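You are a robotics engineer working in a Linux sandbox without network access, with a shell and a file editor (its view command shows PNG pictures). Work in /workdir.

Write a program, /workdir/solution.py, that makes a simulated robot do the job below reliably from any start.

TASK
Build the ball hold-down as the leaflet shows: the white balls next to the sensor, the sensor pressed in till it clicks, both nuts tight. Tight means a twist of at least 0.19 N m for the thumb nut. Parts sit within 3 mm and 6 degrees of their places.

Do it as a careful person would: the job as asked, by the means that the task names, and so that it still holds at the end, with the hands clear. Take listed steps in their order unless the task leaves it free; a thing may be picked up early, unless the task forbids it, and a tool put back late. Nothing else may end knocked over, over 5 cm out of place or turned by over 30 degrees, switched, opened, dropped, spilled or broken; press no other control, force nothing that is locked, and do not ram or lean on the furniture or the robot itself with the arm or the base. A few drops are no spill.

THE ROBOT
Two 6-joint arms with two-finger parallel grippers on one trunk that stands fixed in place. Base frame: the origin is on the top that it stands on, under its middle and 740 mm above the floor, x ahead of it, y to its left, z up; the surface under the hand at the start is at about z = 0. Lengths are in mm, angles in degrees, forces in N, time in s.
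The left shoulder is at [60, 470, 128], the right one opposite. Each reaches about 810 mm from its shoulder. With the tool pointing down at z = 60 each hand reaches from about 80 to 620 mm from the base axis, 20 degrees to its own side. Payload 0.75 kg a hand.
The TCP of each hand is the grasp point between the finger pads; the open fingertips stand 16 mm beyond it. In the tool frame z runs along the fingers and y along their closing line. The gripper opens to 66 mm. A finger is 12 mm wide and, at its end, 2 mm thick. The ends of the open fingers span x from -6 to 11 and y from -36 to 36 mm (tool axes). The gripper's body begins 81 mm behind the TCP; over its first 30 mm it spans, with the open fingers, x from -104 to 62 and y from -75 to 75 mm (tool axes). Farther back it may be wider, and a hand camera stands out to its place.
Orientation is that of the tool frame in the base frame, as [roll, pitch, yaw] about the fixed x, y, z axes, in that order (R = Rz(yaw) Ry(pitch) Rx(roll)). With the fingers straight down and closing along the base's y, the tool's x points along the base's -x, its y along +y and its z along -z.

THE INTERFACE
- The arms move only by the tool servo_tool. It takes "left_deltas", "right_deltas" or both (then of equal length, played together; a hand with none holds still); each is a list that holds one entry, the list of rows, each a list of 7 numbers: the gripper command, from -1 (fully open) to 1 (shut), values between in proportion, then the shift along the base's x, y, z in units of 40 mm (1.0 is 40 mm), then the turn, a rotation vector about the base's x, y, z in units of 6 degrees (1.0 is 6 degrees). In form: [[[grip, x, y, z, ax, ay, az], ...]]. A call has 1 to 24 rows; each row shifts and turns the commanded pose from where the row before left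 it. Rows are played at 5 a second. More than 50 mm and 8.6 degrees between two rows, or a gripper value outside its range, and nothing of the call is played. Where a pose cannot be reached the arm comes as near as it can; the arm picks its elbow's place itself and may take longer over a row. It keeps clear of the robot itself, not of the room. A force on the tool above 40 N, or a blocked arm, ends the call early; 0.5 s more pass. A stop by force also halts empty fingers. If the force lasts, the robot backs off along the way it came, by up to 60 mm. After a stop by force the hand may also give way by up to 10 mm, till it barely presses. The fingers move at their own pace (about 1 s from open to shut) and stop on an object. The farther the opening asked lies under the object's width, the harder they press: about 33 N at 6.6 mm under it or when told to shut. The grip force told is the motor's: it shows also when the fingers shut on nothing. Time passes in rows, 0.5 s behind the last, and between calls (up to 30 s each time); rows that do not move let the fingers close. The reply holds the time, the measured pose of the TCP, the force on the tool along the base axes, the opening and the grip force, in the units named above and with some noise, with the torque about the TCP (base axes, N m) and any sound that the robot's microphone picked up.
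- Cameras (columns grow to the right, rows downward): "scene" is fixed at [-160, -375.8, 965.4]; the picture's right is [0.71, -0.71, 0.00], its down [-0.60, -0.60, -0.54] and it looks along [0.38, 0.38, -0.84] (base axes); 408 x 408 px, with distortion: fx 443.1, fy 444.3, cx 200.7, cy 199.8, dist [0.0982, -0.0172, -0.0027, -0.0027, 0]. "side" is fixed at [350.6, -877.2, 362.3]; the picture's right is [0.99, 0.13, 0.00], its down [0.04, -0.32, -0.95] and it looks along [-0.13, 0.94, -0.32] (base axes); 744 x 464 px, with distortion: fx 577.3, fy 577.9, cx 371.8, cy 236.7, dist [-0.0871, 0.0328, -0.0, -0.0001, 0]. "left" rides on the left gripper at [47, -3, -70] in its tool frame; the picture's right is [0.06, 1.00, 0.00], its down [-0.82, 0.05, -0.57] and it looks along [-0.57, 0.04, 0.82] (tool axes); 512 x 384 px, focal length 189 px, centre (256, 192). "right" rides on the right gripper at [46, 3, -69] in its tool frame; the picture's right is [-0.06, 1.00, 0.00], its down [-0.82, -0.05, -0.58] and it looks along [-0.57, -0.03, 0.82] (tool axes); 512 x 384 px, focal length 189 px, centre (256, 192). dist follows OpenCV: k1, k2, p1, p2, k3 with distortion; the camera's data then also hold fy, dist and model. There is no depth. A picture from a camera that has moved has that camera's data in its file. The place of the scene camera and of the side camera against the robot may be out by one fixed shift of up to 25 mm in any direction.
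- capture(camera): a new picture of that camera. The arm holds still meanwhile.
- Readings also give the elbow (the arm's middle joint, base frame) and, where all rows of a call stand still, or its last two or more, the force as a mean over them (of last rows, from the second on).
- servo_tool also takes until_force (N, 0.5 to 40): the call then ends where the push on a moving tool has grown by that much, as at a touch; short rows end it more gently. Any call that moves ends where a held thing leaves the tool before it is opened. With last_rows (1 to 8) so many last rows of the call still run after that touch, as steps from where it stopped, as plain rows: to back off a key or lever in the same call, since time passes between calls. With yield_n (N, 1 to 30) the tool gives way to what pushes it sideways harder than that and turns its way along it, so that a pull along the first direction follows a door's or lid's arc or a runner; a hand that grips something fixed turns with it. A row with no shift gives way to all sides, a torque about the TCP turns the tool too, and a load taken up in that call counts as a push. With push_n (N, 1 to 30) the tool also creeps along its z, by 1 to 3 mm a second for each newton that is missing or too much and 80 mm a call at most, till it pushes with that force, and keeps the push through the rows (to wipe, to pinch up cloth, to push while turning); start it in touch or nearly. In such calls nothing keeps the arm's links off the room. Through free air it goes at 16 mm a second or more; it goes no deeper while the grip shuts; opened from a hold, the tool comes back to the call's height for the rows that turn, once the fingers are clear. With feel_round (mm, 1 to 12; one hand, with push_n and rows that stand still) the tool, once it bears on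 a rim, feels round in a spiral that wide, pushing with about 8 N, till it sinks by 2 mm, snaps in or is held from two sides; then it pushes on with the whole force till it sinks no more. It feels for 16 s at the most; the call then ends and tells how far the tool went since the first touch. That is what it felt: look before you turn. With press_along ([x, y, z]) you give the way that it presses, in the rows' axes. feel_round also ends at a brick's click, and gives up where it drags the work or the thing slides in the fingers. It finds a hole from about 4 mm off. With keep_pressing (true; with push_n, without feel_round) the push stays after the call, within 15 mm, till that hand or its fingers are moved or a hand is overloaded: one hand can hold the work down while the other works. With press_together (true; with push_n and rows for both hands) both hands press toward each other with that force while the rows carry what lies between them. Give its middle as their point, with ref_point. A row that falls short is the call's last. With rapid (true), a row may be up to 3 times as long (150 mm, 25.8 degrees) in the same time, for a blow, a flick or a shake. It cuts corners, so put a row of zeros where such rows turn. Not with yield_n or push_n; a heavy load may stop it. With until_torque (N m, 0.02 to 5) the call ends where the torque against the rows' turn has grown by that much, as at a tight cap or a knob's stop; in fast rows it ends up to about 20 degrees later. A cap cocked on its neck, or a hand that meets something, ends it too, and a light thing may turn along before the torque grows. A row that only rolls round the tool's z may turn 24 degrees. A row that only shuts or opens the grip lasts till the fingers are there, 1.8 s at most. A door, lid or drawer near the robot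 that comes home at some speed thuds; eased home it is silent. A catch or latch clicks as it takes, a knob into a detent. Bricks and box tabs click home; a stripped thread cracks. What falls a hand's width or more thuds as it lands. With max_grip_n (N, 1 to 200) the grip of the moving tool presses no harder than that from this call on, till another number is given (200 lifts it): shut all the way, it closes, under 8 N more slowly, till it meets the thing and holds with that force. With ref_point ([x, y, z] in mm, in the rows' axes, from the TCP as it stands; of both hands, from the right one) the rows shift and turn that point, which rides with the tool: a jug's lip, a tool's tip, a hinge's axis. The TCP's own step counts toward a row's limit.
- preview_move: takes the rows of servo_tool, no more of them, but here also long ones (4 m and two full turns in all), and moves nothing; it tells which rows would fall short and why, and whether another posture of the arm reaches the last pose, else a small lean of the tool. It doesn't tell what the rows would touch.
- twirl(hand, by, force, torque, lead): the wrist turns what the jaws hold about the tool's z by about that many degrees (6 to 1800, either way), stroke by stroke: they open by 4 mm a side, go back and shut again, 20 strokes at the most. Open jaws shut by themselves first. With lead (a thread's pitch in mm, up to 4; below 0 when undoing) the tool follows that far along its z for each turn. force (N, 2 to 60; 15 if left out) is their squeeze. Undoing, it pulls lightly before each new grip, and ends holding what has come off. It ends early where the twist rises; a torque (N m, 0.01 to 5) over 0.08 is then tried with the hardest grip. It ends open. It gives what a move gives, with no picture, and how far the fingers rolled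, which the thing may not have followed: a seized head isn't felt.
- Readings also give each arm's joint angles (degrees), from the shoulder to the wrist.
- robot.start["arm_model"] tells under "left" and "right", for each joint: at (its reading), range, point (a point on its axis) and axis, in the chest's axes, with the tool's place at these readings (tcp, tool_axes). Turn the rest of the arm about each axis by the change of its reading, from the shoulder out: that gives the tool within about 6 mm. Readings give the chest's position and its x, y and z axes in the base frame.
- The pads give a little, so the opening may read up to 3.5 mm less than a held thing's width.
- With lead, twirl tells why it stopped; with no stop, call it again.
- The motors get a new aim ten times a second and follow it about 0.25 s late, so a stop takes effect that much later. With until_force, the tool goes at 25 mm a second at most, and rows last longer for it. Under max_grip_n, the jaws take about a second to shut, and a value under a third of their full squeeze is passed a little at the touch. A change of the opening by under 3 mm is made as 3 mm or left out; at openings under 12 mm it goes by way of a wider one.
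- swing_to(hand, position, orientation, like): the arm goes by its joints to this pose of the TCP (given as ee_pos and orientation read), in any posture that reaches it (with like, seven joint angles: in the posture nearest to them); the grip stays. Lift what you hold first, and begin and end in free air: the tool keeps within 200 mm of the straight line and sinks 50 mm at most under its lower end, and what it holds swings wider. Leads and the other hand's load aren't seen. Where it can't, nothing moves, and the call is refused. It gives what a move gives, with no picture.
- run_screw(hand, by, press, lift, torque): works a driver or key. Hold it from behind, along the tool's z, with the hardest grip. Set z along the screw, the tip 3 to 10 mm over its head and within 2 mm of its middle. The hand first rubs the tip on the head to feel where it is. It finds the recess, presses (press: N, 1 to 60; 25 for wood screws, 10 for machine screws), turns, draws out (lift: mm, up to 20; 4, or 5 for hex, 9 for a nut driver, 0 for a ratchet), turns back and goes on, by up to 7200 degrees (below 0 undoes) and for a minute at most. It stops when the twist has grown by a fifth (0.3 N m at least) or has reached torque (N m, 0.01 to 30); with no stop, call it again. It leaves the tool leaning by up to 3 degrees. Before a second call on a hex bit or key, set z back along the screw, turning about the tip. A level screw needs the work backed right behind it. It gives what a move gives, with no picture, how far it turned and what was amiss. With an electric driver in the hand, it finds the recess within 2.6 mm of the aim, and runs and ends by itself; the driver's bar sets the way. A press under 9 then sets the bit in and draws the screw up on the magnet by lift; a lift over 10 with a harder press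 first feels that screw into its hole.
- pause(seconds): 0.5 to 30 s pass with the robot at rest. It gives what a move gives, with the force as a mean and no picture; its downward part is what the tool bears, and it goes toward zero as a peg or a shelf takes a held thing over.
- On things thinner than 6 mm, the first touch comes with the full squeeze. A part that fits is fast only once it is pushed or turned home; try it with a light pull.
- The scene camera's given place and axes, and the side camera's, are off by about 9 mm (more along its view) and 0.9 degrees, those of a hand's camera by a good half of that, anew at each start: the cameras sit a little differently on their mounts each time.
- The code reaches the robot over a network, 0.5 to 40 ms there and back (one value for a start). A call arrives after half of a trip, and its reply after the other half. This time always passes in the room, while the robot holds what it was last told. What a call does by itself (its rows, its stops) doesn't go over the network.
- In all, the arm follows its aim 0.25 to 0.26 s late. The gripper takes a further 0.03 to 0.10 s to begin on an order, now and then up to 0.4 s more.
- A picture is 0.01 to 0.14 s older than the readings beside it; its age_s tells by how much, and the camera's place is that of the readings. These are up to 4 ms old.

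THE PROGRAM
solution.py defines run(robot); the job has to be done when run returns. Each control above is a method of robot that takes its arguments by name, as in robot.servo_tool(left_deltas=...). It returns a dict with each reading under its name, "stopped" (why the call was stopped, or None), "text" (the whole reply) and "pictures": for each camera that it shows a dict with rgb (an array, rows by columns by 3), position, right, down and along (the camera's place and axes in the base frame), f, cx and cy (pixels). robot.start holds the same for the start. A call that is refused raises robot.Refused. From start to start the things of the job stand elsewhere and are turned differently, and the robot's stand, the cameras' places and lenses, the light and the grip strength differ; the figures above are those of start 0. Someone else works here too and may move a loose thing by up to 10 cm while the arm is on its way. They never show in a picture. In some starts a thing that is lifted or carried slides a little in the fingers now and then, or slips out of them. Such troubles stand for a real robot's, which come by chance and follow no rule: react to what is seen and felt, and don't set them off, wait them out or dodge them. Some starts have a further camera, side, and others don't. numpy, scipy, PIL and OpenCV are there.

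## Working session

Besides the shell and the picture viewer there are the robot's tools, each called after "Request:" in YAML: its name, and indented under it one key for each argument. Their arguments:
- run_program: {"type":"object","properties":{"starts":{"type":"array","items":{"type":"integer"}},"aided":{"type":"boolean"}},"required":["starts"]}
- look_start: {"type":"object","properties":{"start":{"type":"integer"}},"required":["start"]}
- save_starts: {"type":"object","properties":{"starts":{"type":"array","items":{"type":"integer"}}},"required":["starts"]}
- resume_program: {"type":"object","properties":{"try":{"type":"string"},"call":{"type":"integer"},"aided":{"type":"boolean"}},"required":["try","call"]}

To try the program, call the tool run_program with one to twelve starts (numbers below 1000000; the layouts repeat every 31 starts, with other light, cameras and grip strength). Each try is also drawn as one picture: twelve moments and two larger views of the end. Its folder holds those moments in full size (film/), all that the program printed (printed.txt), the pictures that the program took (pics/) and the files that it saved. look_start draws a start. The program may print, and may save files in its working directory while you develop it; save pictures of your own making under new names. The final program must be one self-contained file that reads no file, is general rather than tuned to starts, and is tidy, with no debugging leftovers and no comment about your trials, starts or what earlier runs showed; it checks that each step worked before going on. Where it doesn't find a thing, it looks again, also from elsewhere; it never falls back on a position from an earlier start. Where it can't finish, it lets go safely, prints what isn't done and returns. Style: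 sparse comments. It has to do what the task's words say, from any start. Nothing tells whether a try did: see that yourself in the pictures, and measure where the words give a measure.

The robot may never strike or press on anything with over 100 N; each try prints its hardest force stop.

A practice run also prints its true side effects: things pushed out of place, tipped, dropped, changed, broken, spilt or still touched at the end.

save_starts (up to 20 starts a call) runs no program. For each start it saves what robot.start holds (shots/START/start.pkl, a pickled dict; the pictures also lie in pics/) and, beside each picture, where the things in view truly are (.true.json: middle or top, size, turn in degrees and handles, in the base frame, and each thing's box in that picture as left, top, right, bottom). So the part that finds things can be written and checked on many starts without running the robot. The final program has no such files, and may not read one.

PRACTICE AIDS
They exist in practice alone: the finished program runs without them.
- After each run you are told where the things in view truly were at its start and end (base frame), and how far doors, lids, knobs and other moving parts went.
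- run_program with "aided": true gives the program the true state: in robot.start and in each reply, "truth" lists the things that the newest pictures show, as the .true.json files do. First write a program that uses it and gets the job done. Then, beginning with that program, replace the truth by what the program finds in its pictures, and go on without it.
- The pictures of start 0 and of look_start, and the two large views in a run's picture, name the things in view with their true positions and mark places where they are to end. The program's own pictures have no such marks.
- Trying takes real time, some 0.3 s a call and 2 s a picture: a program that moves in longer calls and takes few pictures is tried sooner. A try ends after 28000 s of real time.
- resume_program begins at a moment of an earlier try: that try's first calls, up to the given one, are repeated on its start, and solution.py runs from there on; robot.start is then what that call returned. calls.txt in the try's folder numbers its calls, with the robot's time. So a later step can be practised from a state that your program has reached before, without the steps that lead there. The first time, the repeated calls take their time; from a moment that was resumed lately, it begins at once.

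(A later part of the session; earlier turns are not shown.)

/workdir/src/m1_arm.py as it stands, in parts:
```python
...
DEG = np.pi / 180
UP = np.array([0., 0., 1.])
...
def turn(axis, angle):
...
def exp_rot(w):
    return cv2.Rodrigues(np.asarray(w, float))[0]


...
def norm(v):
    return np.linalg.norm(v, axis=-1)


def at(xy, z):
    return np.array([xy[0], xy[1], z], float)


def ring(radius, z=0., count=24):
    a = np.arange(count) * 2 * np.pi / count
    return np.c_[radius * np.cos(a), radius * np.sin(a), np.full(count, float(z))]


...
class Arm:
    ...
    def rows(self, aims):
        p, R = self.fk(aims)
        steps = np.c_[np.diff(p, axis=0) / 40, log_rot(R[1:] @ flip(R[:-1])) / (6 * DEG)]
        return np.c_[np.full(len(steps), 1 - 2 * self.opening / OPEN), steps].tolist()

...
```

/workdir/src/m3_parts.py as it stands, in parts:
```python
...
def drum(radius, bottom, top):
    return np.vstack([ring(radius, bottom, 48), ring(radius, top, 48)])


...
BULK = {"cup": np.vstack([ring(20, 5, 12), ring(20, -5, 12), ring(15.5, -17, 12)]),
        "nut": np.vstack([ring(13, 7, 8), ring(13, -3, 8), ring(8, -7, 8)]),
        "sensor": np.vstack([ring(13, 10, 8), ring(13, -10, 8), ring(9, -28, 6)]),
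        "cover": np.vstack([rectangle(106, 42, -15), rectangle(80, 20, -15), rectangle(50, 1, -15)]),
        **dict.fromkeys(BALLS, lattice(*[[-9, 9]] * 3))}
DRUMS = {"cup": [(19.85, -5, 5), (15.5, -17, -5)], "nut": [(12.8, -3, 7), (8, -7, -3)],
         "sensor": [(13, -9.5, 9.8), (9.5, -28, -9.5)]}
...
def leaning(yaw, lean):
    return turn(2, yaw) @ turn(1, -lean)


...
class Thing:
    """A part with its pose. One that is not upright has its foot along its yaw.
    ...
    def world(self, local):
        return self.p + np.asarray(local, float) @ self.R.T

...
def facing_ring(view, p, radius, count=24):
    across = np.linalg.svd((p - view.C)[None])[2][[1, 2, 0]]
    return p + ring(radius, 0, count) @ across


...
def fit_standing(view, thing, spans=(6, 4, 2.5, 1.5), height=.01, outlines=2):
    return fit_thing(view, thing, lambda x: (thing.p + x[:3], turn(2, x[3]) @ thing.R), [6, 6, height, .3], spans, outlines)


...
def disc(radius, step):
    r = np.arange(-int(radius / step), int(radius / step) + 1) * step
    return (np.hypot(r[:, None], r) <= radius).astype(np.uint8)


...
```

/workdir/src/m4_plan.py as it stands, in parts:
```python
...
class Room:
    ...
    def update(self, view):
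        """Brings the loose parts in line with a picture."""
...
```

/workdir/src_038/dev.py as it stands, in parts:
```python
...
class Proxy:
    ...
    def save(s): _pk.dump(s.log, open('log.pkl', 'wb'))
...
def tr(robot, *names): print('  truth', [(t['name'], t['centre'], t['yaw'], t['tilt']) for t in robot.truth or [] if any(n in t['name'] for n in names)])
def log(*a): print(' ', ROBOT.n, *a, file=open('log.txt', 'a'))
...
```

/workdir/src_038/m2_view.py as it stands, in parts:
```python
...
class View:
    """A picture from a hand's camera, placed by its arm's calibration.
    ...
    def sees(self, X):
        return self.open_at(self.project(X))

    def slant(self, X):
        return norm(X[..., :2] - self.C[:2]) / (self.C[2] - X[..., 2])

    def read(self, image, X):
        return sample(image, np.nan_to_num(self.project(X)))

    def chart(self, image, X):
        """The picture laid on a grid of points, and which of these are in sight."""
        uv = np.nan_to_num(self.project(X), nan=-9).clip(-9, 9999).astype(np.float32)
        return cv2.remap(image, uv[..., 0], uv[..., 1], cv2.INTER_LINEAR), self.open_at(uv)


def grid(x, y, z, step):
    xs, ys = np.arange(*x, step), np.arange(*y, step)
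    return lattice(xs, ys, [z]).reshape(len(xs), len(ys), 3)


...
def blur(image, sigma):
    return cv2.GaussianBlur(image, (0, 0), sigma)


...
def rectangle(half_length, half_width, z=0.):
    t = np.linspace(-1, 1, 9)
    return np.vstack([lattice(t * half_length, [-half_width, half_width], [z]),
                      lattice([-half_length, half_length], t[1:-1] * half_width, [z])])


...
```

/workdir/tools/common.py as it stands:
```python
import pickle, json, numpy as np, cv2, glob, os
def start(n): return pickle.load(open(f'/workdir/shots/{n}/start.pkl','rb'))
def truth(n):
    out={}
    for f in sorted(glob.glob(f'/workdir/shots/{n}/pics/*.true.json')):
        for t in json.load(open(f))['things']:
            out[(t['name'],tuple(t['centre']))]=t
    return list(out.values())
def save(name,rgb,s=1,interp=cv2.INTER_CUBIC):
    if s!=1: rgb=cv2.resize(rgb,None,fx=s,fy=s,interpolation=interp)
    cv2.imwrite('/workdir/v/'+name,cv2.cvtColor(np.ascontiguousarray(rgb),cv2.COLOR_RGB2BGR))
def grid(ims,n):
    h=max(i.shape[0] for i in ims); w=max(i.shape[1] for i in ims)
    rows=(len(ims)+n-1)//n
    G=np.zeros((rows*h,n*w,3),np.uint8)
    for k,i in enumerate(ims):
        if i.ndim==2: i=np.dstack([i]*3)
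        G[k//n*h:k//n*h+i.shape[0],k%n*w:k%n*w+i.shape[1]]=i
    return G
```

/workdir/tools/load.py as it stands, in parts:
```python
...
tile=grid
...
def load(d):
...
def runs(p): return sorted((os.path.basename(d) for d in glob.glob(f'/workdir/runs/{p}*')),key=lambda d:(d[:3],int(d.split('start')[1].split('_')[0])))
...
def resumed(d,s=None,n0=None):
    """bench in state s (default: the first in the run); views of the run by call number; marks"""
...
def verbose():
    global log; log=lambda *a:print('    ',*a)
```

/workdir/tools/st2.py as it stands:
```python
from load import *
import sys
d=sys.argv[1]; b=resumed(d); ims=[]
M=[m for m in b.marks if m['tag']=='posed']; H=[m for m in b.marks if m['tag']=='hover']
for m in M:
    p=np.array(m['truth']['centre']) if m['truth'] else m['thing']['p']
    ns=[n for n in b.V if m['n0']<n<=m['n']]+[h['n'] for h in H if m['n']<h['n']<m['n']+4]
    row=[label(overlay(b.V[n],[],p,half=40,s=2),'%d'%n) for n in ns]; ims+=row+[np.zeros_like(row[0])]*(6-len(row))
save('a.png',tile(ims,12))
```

View /workdir/v/a.png

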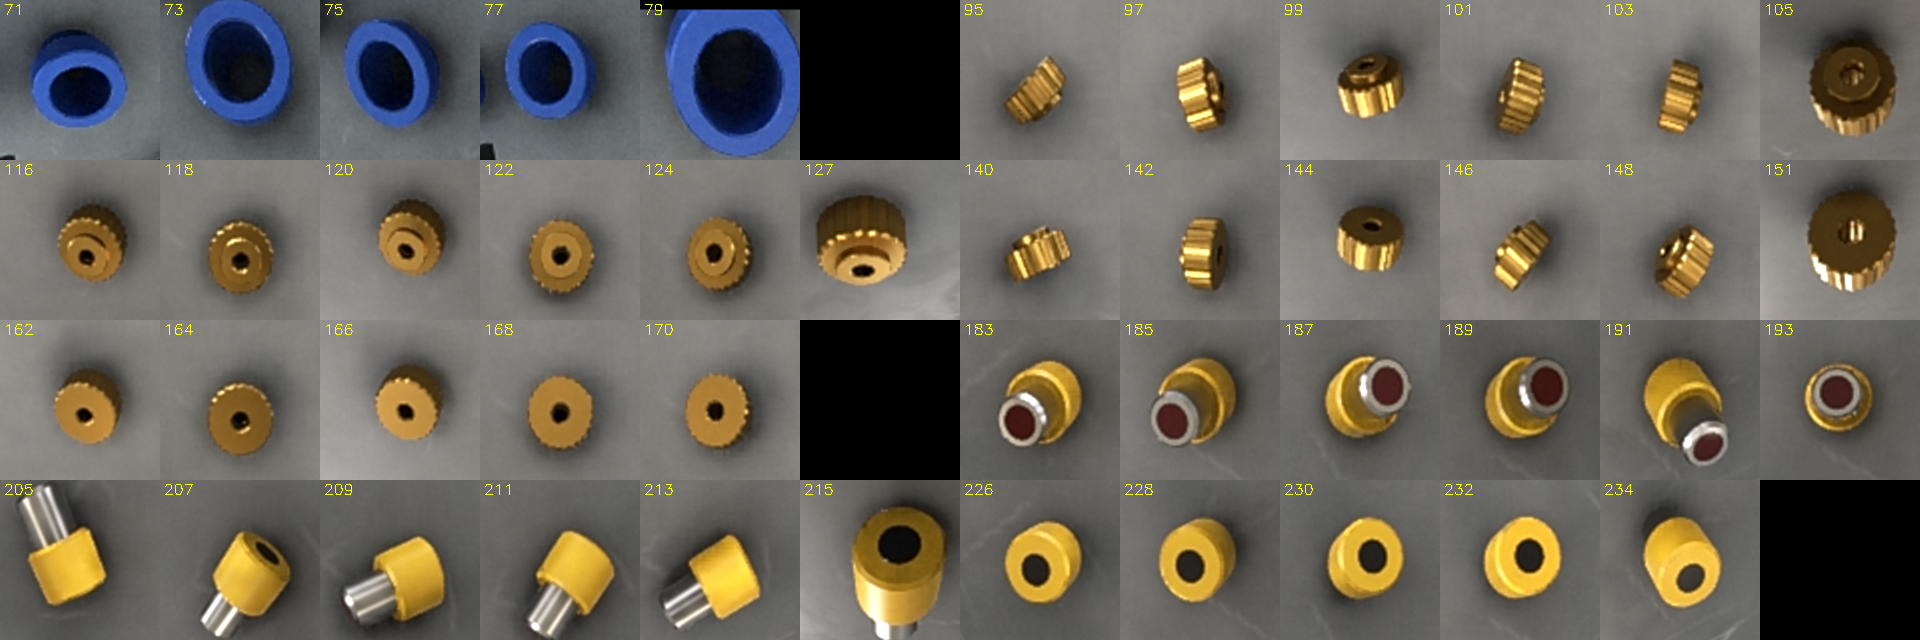

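```bash
cd /workdir/tools; python st2.py 041_start36
```

```text
(no output)
```

View /workdir/v/a.png

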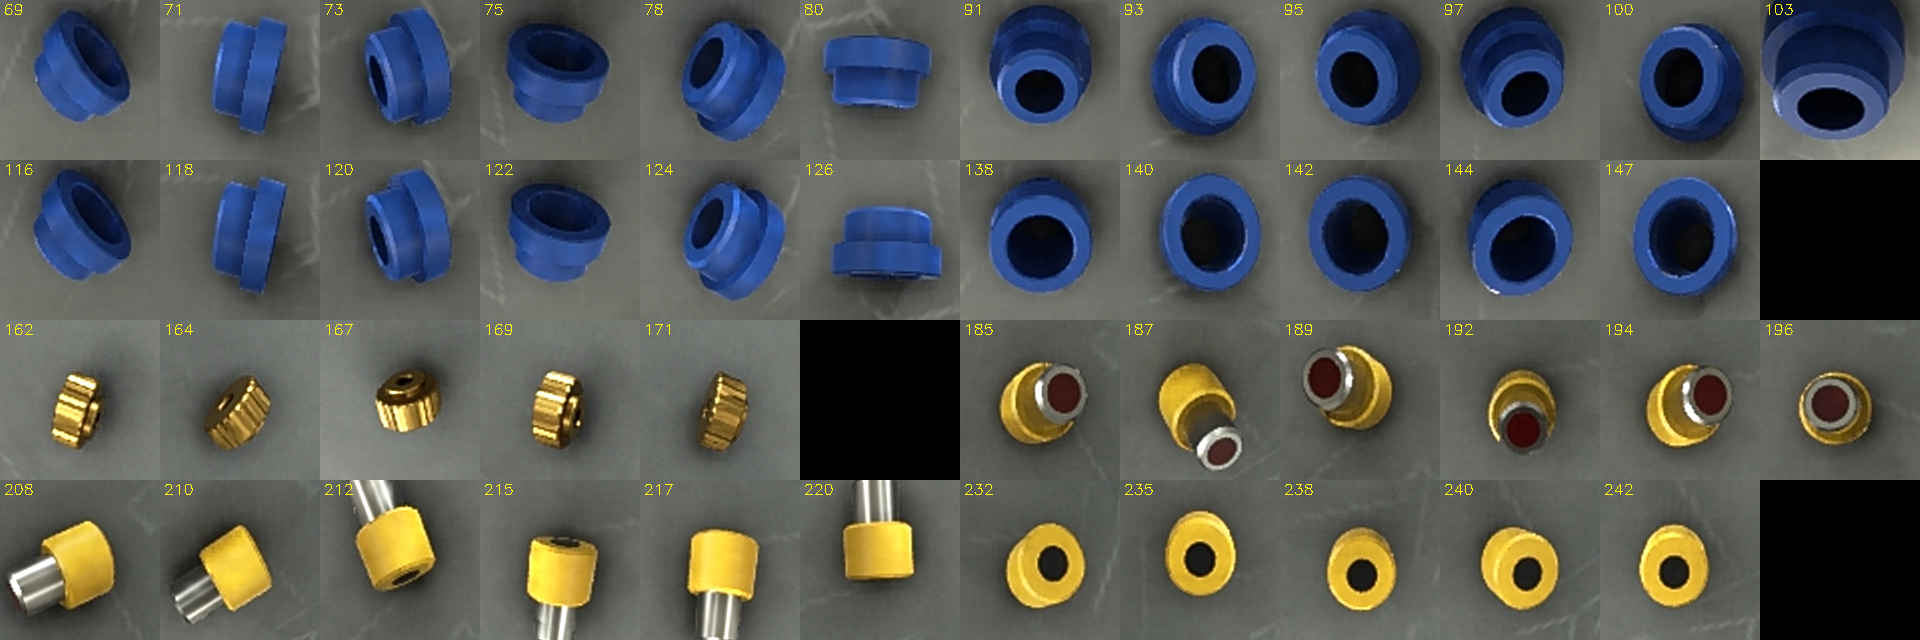

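```bash
cd /workdir/src; git -C /workdir status >/dev/null 2>&1; mv m7_job.py m8_job.py; mv m6_handle.py m7_handle.py; mv m5_setup.py m6_setup.py; mv m4_plan.py m5_plan.py; cat > m4_stray.py <<'EOF'

# ---------------------------------------------------------------- parts that may lie any way up

EYES = {"cup": [(12.9, 5), (10, -17)], "nut": [(3.3, 7), (3.3, -7)], "sensor": [(5.7, 9.8), (6.5, -28)]}
PATCH = grid((-48, 49), (-48, 49), 0, 1)


def colour_of(view, kind):
    return -view.warm if kind == "cup" else view.warm


class Patch:
    """A picture round a point, a pixel to the millimetre there. paint is 1 where it has a kind's colour."""

    def __init__(self, view, kind, p, others):
        self.C, self.distance, self.kind = view.C, norm(p - view.C), kind
        self.axes = np.linalg.svd((p - view.C)[None])[2][[1, 2, 0]]
        X, radius = p + PATCH @ self.axes, norm(PATCH)
        (colour, seen), (glow, _) = view.chart(colour_of(view, kind), X), view.chart(abs(view.red), X)
        hidden = np.zeros(seen.shape, np.uint8)
        for other in others:
            self.fill(hidden, other.world(BULK[other.kind] * 1.12), 255)
        self.open = seen & (hidden == 0)
        middle = self.open & (radius < 20)
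        own = np.percentile(colour[middle], 80) if middle.any() else 0.
        ground = np.median(colour[radius > 30])
        ground = min(ground, own - .1)
        paint = np.clip((colour - ground) / max(own - ground, .35 - ground) * 3 - 1, 0, 1)
        lit = np.median(glow[middle & (paint > .5)]) if (middle & (paint > .5)).any() else 1.
        self.paint = paint * np.clip(glow / lit * 4 - 1, 0, 1)
        self.shapes = [drum(r - .5 * (kind == "nut"), bottom, top)[::2] for r, bottom, top in DRUMS[kind]]

    def project(self, X):
        local = (X - self.C) @ self.axes.T
        return local[:, :2] * self.distance / np.maximum(abs(local[:, 2:]), 10) - PATCH[0, 0, :2]

    def fill(self, canvas, X, value):
        corners = cv2.convexHull(np.rint(self.project(X)[:, ::-1] * 16).astype(np.int32))
        cv2.fillConvexPoly(canvas, corners, value, cv2.LINE_AA, 4)

    def drawn(self, thing):
        canvas, along = np.zeros(self.open.shape, np.uint8), (self.C - thing.p) @ thing.R[:, 2]
        layers = list(zip(self.shapes, (255, 0 if self.kind == "sensor" else 255)))
        for shape, value in layers[::1 if along < DRUMS[self.kind][0][1] else -1]:
            self.fill(canvas, thing.world(shape), value)
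        for radius, end in EYES[self.kind]:
            if along / end > 1:
                self.fill(canvas, thing.world(ring(radius, end, 16)), 0)
        return canvas / np.float32(255)

    def misfit(self, thing):
        return blur(((self.drawn(thing) - self.paint) * self.open).astype(np.float32), 1.)[::2, ::2].ravel()

    def agreement(self, thing):
        drawn = self.drawn(thing) * self.open
        near = cv2.dilate(drawn.astype(np.float32), disc(4, 1)) * self.open
        return (np.minimum(drawn, self.paint)).sum() / max((np.maximum(drawn, self.paint) * near).sum(), 100)
EOF
cd ../tools; cat > sd.py <<'EOF'
from load import *
def dataset():
    out=[]
    for d in ('041_start0','041_start36'):
        b=resumed(d); H=[m for m in b.marks if m['tag']=='hover']
        for m in [m for m in b.marks if m['tag']=='posed']:
            t=Thing(**m['thing']); tr=m['truth']
            if tr:
                t.R=leaning(t.yaw,tr['tilt']*DEG); t.p=np.array(tr['centre'])+{'cup':6,'nut':0}[t.kind]*t.R[:,2]
            out.append((d,t,[b.V[n] for n in b.V if m['n0']<n<=m['n']],[b.V[h['n']] for h in H if m['n']<h['n']<m['n']+4]))
    return out
def pic(P,t=None):
    im=np.dstack([P.paint*255]*3); im[~P.open]=(0,0,90)
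    if t is not None: im[...,0]=P.drawn(t)*255
    return cv2.resize(im.astype(np.uint8)[8:-8,8:-8],None,fx=1.5,fy=1.5)
if __name__=='__main__':
    ims=[]
    for d,t,V,H in dataset():
        row=[pic(Patch(v,t.kind,t.p,[]),t) for v in V[:4]+H]; ims+=row+[row[0]*0]*(5-len(row))
    save('a.png',tile(ims,15))
EOF
python sd.py
```

```text
(no output)
```

View /workdir/v/a.png

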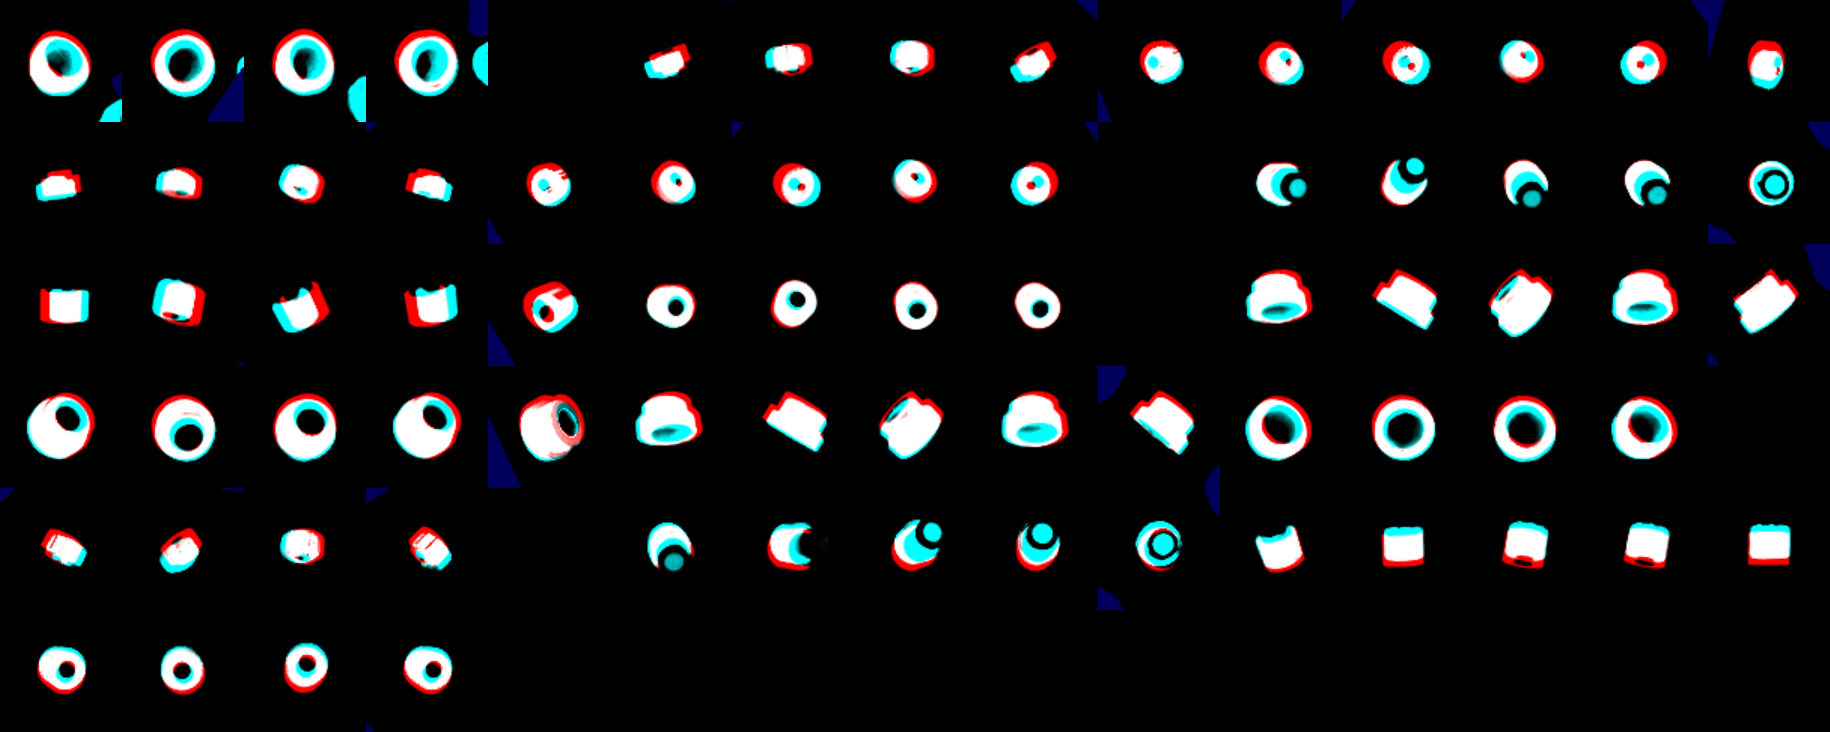

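```bash
cd /workdir/src; cat > m4_stray.py <<'EOF'

# ---------------------------------------------------------------- parts that may lie any way up

# How much of the part's colour shows on each drum, and on the discs (radius, end, share) of its two ends.
WALLS = {"cup": (1, 1), "nut": (1, 1), "sensor": (1, .25)}
DISCS = {"cup": [(12.9, 5, .25), (10, -17, 0)], "nut": [(3.3, 7, 0), (3.3, -7, 0)],
         "sensor": [(5.7, 9.8, 0), (9, -28, 0), (6.3, -28, .4)]}
PATCH = grid((-48, 49), (-48, 49), 0, 1)
ANY_WAY_UP = [leaning(yaw, lean * DEG) for lean in range(0, 181, 30)
              for yaw in np.linspace(0, 2 * np.pi, int(1 + 16 * np.sin(lean * DEG)), endpoint=False)]


def colour_of(view, kind):
    return -view.warm if kind == "cup" else view.warm


class Patch:
    """A picture round a point, a pixel to the millimetre there. paint is 1 where it has a kind's colour."""

    def __init__(self, view, kind, p, others):
        self.C, self.distance, self.kind = view.C, norm(p - view.C), kind
        self.axes = np.linalg.svd((p - view.C)[None])[2][[1, 2, 0]]
        X, radius = p + PATCH @ self.axes, norm(PATCH)
        (colour, seen), (glow, _) = view.chart(colour_of(view, kind), X), view.chart(abs(view.red), X)
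        hidden = np.zeros(seen.shape, np.uint8)
        for other in others:
            self.fill(hidden, other.world(BULK[other.kind] * 1.15), 1)
        self.open = seen & (hidden == 0)
        middle = self.open & (radius < 20)
        ground = min(np.median(colour[radius > 30]), .3) if kind != "cup" else 0.
        own = np.percentile(np.append(colour[middle], 0), 80)
        paint = np.clip((colour - ground) / max(own - ground, .35 - ground, .1) * 3 - 1, 0, 1)
        lit = np.percentile(np.append(glow[middle & (paint > .5)], .05), 60)
        self.paint = paint * np.clip(glow / lit * 4 - (.6 if kind == "nut" else 1.3), 0, 1) * self.open
        self.middle = p + np.average(PATCH, (0, 1), self.paint * (radius < 30) + 1e-9) @ self.axes
        self.shapes = [drum(r - 1, bottom + .5, top - .5)[::2] for r, bottom, top in DRUMS[kind]]

    def fill(self, canvas, X, share):
        local = (X - self.C) @ self.axes.T
        corners = local[:, 1::-1] * self.distance / np.maximum(abs(local[:, 2:]), 10) - PATCH[0, 0, 0]
        cv2.fillConvexPoly(canvas, cv2.convexHull(np.rint(corners * 16).astype(np.int32)), 255 * share, cv2.LINE_AA, 4)

    def drawn(self, thing):
        canvas, along = np.zeros(self.open.shape, np.uint8), (self.C - thing.p) @ thing.R[:, 2]
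        for shape, share in list(zip(self.shapes, WALLS[self.kind]))[::1 if along < DRUMS[self.kind][0][1] else -1]:
            self.fill(canvas, thing.world(shape), share)
        for radius, end, share in DISCS[self.kind]:
            if along / end > 1:
                self.fill(canvas, thing.world(ring(radius - .5, end, 16)), share)
        return canvas * self.open / np.float32(255)

    def misfit(self, thing):
        return blur((self.drawn(thing) - self.paint).astype(np.float32), 1.2)[::2, ::2].ravel()

    def agreement(self, thing):
        drawn = self.drawn(thing)
        near = cv2.dilate((drawn > 0).astype(np.uint8), disc(4, 1))
        return np.minimum(drawn, self.paint).sum() / max((np.maximum(drawn, self.paint) * near).sum(), 150)


def fit_stray(patches, thing, leeway=(20, 20, 20, 1, 1), rounds=7):
    """Shifts and tilts a part to suit the patches, each of which may be a little off. Gives it and its misfit."""
    prior = np.r_[leeway, np.full(2 * len(patches), .6 * (len(patches) > 1) + 1e-3)]
    nudges = np.r_[.5, .5, .5, .04, .04, np.full(2 * len(patches), .5)]

    def posed(x):
        return replace(thing, p=thing.p + x[:3], R=thing.R @ exp_rot([x[3], x[4], 0]))

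    def misfit(x):
        part, slips = posed(x), x[5:].reshape(-1, 2)
        return np.concatenate([patch.misfit(replace(part, p=part.p + slip @ patch.axes[:2]))
                               for patch, slip in zip(patches, slips)] + [.5 * x / prior])

    x = np.zeros(len(prior))
    for _ in range(rounds):
        error = misfit(x)
        slopes = np.array([misfit(x + step) - error for step in np.diag(nudges)])
        x -= 1.3 * nudges * np.linalg.solve(slopes @ slopes.T, slopes @ error)
    return posed(x), norm(misfit(x))


def find_stray(views, kind, near, others):
    """A part near a point, whichever way up it is, with its agreement with the pictures as its score."""
    for _ in range(2):
        patches = [Patch(view, kind, near, others) for view in views]
        rays = np.array([(patch.middle - patch.C) / norm(patch.middle - patch.C) for patch in patches])
        across = np.eye(3) - rays[:, :, None] * rays[:, None]
        level = .01 * np.outer(UP, UP)
        near = np.linalg.solve(across.sum(0) + level, sum(a @ patch.C for a, patch in zip(across, patches)) + level @ near)
    middle = {"cup": -4, "nut": 1, "sensor": 0}[kind]
    starts = sorted((Thing(kind, near - middle * R[:, 2], R, stray=True) for R in ANY_WAY_UP),
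                    key=lambda thing: sum(norm(patch.misfit(thing)) ** 2 for patch in patches))
    reversals = [replace(thing, p=2 * near - thing.p, R=thing.R @ turn(0, np.pi)) for thing in starts[:2]]
    fits = [fit_stray(patches, thing) for thing in starts[:4] + reversals]
    thing = min(fits, key=lambda fit: fit[1])[0]
    log("   fits", [(round(t.lean / DEG), round(t.yaw / DEG), round(e, 1)) for t, e in fits])  #dev
    return replace(thing, score=np.median([patch.agreement(thing) for patch in patches]))
EOF
cd ../tools; cat > sd2.py <<'EOF'
from sd import *
import itertools
rng=np.random.default_rng(0); ims=[]
if len(sys.argv)>1: verbose()
for d,t,V,H in dataset():
    for c in ([0,1,2],[2,3,4],[1]):
        t0=time.time(); vs=[V[i] for i in c]; f=find_stray(vs,t.kind,t.p+rng.normal(0,5,3),[])
        print(t.kind,round(t.lean/DEG),c,'axis err %.0f'%(np.arccos(np.clip(f.R[:,2]@t.R[:,2],-1,1))/DEG),(f.p-t.p).round(1),'score %.2f'%f.score,'%.1fs'%(time.time()-t0),end=' | ')
        if c[0]==0: ims+=[pic(Patch(v,t.kind,f.p,[]),f) for v in vs]
    print()
save('a.png',tile(ims,12))
EOF
sed -i '1a import sys' sd2.py; python sd2.py
```

```text
cup 0 [0, 1, 2] axis err 3 [-1.7  2.7 -0.8] score 0.79 0.5s | cup 0 [2, 3, 4] axis err 1 [-2.   3.6 -0.4] score 0.76 0.4s | cup 0 [1] axis err 162 [-0.4  3.5  4.3] score 0.88 0.1s | 
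nut 90 [0, 1, 2] axis err 3 [4.9 4.1 3.5] score 0.89 0.5s | nut 90 [2, 3, 4] axis err 1 [4.9 3.7 2.2] score 0.86 0.5s | nut 90 [1] axis err 5 [4.8 2.5 0.8] score 0.91 0.1s | 
nut 180 [0, 1, 2] axis err 166 [ 4.4  4.2 -0.1] score 0.89 0.5s | nut 180 [2, 3, 4] axis err 170 [ 4.5  3.3 -1.7] score 0.88 0.4s | nut 180 [1] axis err 176 [ 5.5  4.5 -6.2] score 0.91 0.1s | 
nut 90 [0, 1, 2] axis err 6 [4.5 3.2 3.8] score 0.89 0.5s | nut 90 [2, 3, 4] axis err 1 [4.4 3.  2.2] score 0.87 0.5s | nut 90 [1] axis err 9 [4.4 4.3 7.5] score 0.88 0.2s | 
nut 0 [0, 1, 2] axis err 9 [3.9 2.9 2.6] score 0.87 0.5s | nut 0 [2, 3, 4] axis err 7 [4.3 2.1 0.8] score 0.88 0.5s | nut 0 [1] axis err 20 [ 5.6  4.7 -1.4] score 0.91 0.1s | 
sensor 180 [0, 1, 2] axis err 1 [-0.4  0.2  4. ] score 0.67 0.6s | sensor 180 [2, 3, 4] axis err 9 [-0.  -0.4  2.1] score 0.70 0.5s | sensor 180 [1] axis err 2 [-0.7  1.   6.6] score 0.71 0.1s | 
sensor 90 [0, 1, 2] axis err 3 [6.6 0.4 0.6] score 0.78 0.5s | sensor 90 [2, 3, 4] axis err 170 [7.2 1.5 0.6] score 0.80 0.5s | sensor 90 [1] axis err 8 [6.4 0.3 2.3] score 0.84 0.1s | 
sensor 0 [0, 1, 2] axis err 2 [-0.7  0.2  1.5] score 0.88 0.5s | sensor 0 [2, 3, 4] axis err 1 [-0.1 -0.2  1.7] score 0.91 0.5s | sensor 0 [1] axis err 4 [-1.4 -1.4 -0.8] score 0.92 0.1s | 
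cup 90 [0, 1, 2] axis err 1 [-1.4  2.5 -0.9] score 0.87 0.4s | cup 90 [2, 3, 4] axis err 1 [-1.6  2.5 -0.2] score 0.87 0.5s | cup 90 [1] axis err 0 [-1.2  2.7  1.4] score 0.96 0.1s | 
cup 180 [0, 1, 2] axis err 2 [-1.2  1.9 -2.1] score 0.85 0.5s | cup 180 [2, 3, 4] axis err 3 [-1.   0.7 -3.6] score 0.88 0.5s | cup 180 [1] axis err 3 [-0.9  2.6 -1.1] score 0.89 0.1s | 
cup 90 [0, 1, 2] axis err 1 [-1.7  2.6 -0.8] score 0.87 0.5s | cup 90 [2, 3, 4] axis err 1 [-1.6  2.7 -0.2] score 0.88 0.5s | cup 90 [1] axis err 1 [-1.3  2.8  1. ] score 0.96 0.1s | 
cup 0 [0, 1, 2] axis err 2 [-1.2  2.9  0.2] score 0.80 0.5s | cup 0 [2, 3, 4] axis err 3 [-1.5  3.   0.1] score 0.80 0.5s | cup 0 [1] axis err 163 [-0.2  0.6  5.5] score 0.89 0.1s | 
nut 90 [0, 1, 2] axis err 1 [3.1 3.9 2. ] score 0.86 0.5s | nut 90 [2, 3, 4] axis err 1 [3.4 4.3 2.7] score 0.86 0.4s | nut 90 [1] axis err 31 [ 5.3  2.6 11.7] score 0.90 0.1s | 
sensor 180 [0, 1, 2] axis err 2 [-0.3 -3.4  4.4] score 0.69 0.5s | sensor 180 [2, 3, 4] axis err 1 [ 0.  -3.1  4.9] score 0.67 0.5s | sensor 180 [1] axis err 6 [ 1.6 -3.4 -0.6] score 0.75 0.1s | 
sensor 90 [0, 1, 2] axis err 2 [ 0.3 -3.4  1.9] score 0.81 0.5s | sensor 90 [2, 3, 4] axis err 4 [-0.1 -3.5  2.4] score 0.82 0.6s | sensor 90 [1] axis err 179 [ 0.7 -3.8  0.5] score 0.83 0.1s | 
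sensor 0 [0, 1, 2] axis err 1 [ 0.3 -2.8  3.5] score 0.93 0.5s | sensor 0 [2, 3, 4] axis err 1 [-0.  -2.8  4.1] score 0.93 0.5s | sensor 0 [1] axis err 0 [ 0.7 -3.5  6.3] score 0.94 0.1s | 
```

View /workdir/v/a.png

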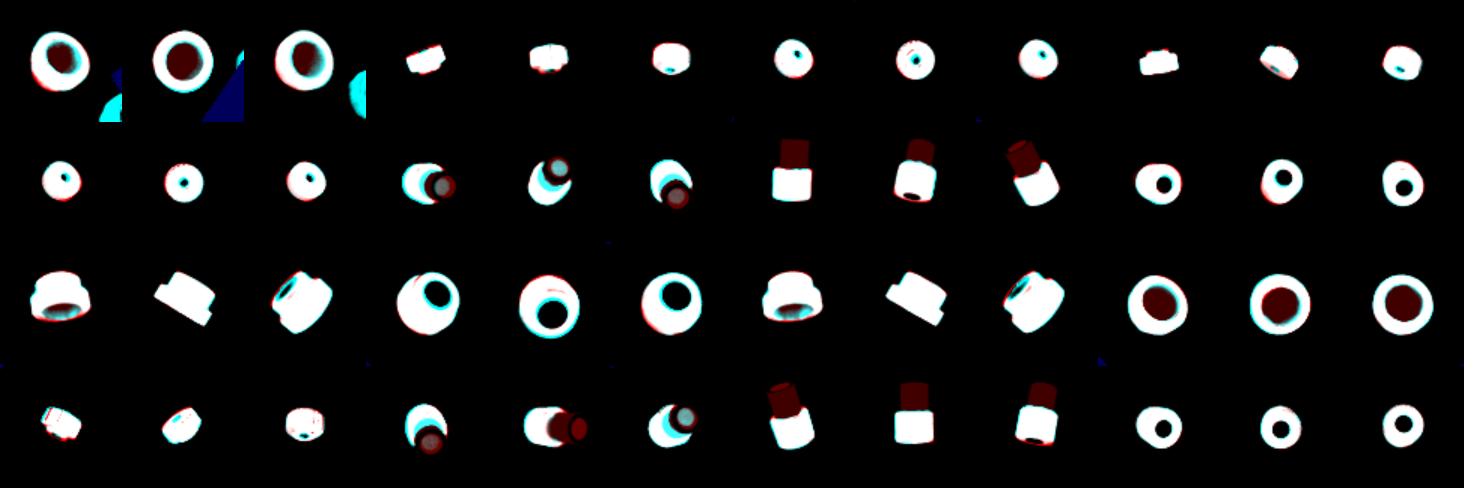

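```bash
cd /workdir/tools; cat > nd.py <<'EOF'
from sd import *
f='/workdir/v/nutviews.pkl'; out=[]
for d in runs('037')+runs('038')+['041_start0']:
    b=resumed(d); got=[]
    for n,v in b.V.items():
        if n<30: continue
        for t in v.truth or []:
            p=np.array(t['centre'],float)
            if 'nut' in t['name'] and p[2]<10 and norm(v.C-p)<215 and norm(v.C-p)>110 and v.slant(p)<1.1 and v.sees(p+ring(18)).all():
                got.append((d,n,t['tilt']>90,p,v))
    inv=[g for g in got if g[2]]; up=[g for g in got if not g[2]]
    for d,n,i,p,v in inv+up[::max(1,len(up)//5)]:
        out.append((d,n,i,p,{k:x for k,x in vars(v).items() if k not in('arm','truth')}))
pickle.dump(out,open(f,'wb')); print(len(out),sum(o[2] for o in out))
EOF
time python nd.py; cat > nd2.py <<'EOF'
from load import *
D=pickle.load(open('/workdir/v/nutviews.pkl','rb')); rows=[]
for d,n,inv,p,vv in D:
    v=View.__new__(View); vars(v).update(vv)
    t,fit=fit_standing(v,Thing('nut',p,np.eye(3)),(8,5,3,2,1.5),4.,1)
    if fit.support<.6: continue
    L=np.log(np.array([v.read(v.light,t.world(ring(r,7,32))) for r in np.arange(5.5,10.1,.75)])+.05)
    rough=np.mean(L.std(0)); rough2=np.percentile(np.ptp(L,axis=0),70)
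    away=at((t.p-v.C)[:2]/norm((t.p-v.C)[:2]),0); s=np.arange(-7,7.1,.25); prof=v.read(v.light,t.world([0,0,7])+s[:,None]*away)
    w=np.maximum(.5*(np.median(prof[abs(s)>5])+prof.min())-prof,0); eye=(w*s).sum()/w.sum()
    rows.append((inv,norm(v.C-p),v.slant(p),rough,rough2,eye,eye/v.slant(p),d,n))
for r in rows:
    if r[0]: print(np.array(r[:7]),r[7:])
U=np.array([r[:7] for r in rows if not r[0]]); print(len(U)); print(np.percentile(U,[0,5,50,95,100],axis=0))
for r in sorted([r for r in rows if not r[0]],key=lambda r:-r[4])[:6]: print(np.array(r[:7]),r[7:])
EOF
python nd2.py
```

```text
135 15
[  1.   137.42   0.41   0.17   0.65   0.6    1.47] ('037_start51', 340)
[  1.   136.89   0.53   0.16   0.56   1.11   2.1 ] ('037_start51', 372)
[  1.   130.11   0.45   0.16   0.85   1.16   2.56] ('037_start51', 408)
[  1.   129.2    0.48   0.17   0.95   1.09   2.27] ('037_start51', 471)
[  1.   150.08   0.81   0.25   1.03   0.74   0.92] ('037_start51', 499)
[  1.   129.62   0.53   0.16   0.79   1.16   2.2 ] ('037_start51', 509)
[  1.   128.99   0.49   0.18   0.92   1.33   2.73] ('037_start51', 540)
[  1.   140.26   0.68   0.2    0.83   1.13   1.68] ('037_start51', 628)
[  1.   127.32   0.52   0.24   0.73   0.53   1.02] ('038_start52', 328)
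[  1.   126.64   0.26   0.1    0.37   0.58   2.22] ('038_start52', 349)
[  1.   169.78   0.72   0.13   0.48   1.35   1.89] ('041_start0', 116)
[  1.   168.48   0.18   0.11   0.33  -0.23  -1.26] ('041_start0', 118)
[  1.   173.7    0.74   0.13   0.45   1.79   2.4 ] ('041_start0', 120)
[  1.   172.02   0.18   0.09   0.26   0.19   1.04] ('041_start0', 122)
[  1.   171.97   0.35   0.11   0.31   0.78   2.26] ('041_start0', 124)
120
[[  0.   124.4    0.04   0.     0.02  -1.59  -5.41]
 [  0.   129.67   0.1    0.01   0.03  -1.09  -3.35]
 [  0.   164.62   0.65   0.02   0.05  -0.74  -1.08]
 [  0.   203.72   1.01   0.03   0.09  -0.19  -0.38]
 [  0.   213.72   1.1    0.03   0.13   0.38   6.44]]
[  0.   180.15   0.91   0.03   0.13  -0.91  -0.99] ('038_start55', 228)
[  0.   190.2    1.01   0.03   0.12  -1.59  -1.57] ('038_start60', 238)
[  0.   139.77   0.1    0.03   0.11  -0.52  -5.41] ('037_start40', 316)
[  0.   136.02   0.7    0.03   0.1   -0.77  -1.1 ] ('038_start59', 319)
[  0.   133.94   0.27   0.03   0.1   -0.74  -2.8 ] ('038_start62', 302)
[  0.   138.31   0.09   0.03   0.1   -0.28  -3.05] ('037_start40', 362)
real	0m55.268s
user	0m49.954s
sys	0m3.891s
```

```bash
cd /workdir/tools; cat > cs.py <<'EOF'
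from load import *
for d in runs('038')[:12]:
    b=resumed(d); out={'nut':[],'tray':[],'sensor':[],'cup':[]}
    for n,v in list(b.V.items())[:26]:
        for t in b.room.things:
            if t.kind in out and v.sees(t.p+ring(20)).all() and v.slant(t.p)<.9:
                out[t.kind].append(np.percentile(np.concatenate([v.read(colour_of(v,t.kind),facing_ring(v,t.p,r)) for r in (7,9) if t.kind!='cup']+[v.read(colour_of(v,t.kind),t.world(ring(16.5,5)))]*(t.kind=='cup')),50))
        if b.room.tray:
            X=b.room.tray.world(rectangle(70,45,12))
            if v.sees(X).all(): out['tray'].append(np.percentile(v.read(v.warm,X),70))
    print(d,*['%s %s'%(k,np.percentile(x,[10,50,90]).round(2)) for k,x in out.items() if x])
EOF
python cs.py
```

```text
038_start52 nut [0.42 0.45 0.48] tray [0.22 0.24 0.26] sensor [0.54 0.54 0.54] cup [0.42 0.48 0.49]
038_start53 nut [0.43 0.44 0.46] tray [0.21 0.22 0.24] sensor [0.5 0.5 0.5] cup [0.41 0.45 0.5 ]
038_start54 nut [0.48 0.48 0.49] tray [0.17 0.23 0.31] sensor [0.53 0.53 0.53] cup [0.42 0.49 0.53]
038_start55 nut [0.4  0.45 0.49] tray [0.18 0.21 0.24] sensor [0.49 0.5  0.51] cup [0.41 0.45 0.48]
038_start56 nut [0.43 0.44 0.46] tray [0.2  0.22 0.27] sensor [0.54 0.58 0.58] cup [0.42 0.46 0.51]
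038_start57 nut [0.45 0.49 0.51] tray [0.23 0.26 0.29] sensor [0.59 0.59 0.59] cup [0.43 0.46 0.51]
038_start58 nut [0.4  0.44 0.47] tray [0.21 0.25 0.32] sensor [0.51 0.52 0.53] cup [0.4  0.47 0.51]
038_start59 nut [0.45 0.48 0.49] tray [0.18 0.26 0.29] sensor [0.54 0.55 0.55] cup [0.44 0.49 0.53]
038_start60 nut [0.48 0.48 0.48] tray [0.21 0.25 0.31] sensor [0.57 0.57 0.57] cup [0.44 0.47 0.54]
038_start61 nut [0.4  0.44 0.47] tray [0.25 0.26 0.3 ] sensor [0.52 0.52 0.52] cup [0.44 0.48 0.51]
038_start62 nut [0.42 0.46 0.46] tray [0.23 0.26 0.3 ] sensor [0.53 0.54 0.55] cup [0.43 0.46 0.5 ]
038_start73 nut [0.46 0.49 0.49] tray [0.21 0.22 0.23] sensor [0.53 0.53 0.53] cup [0.42 0.48 0.52]
```

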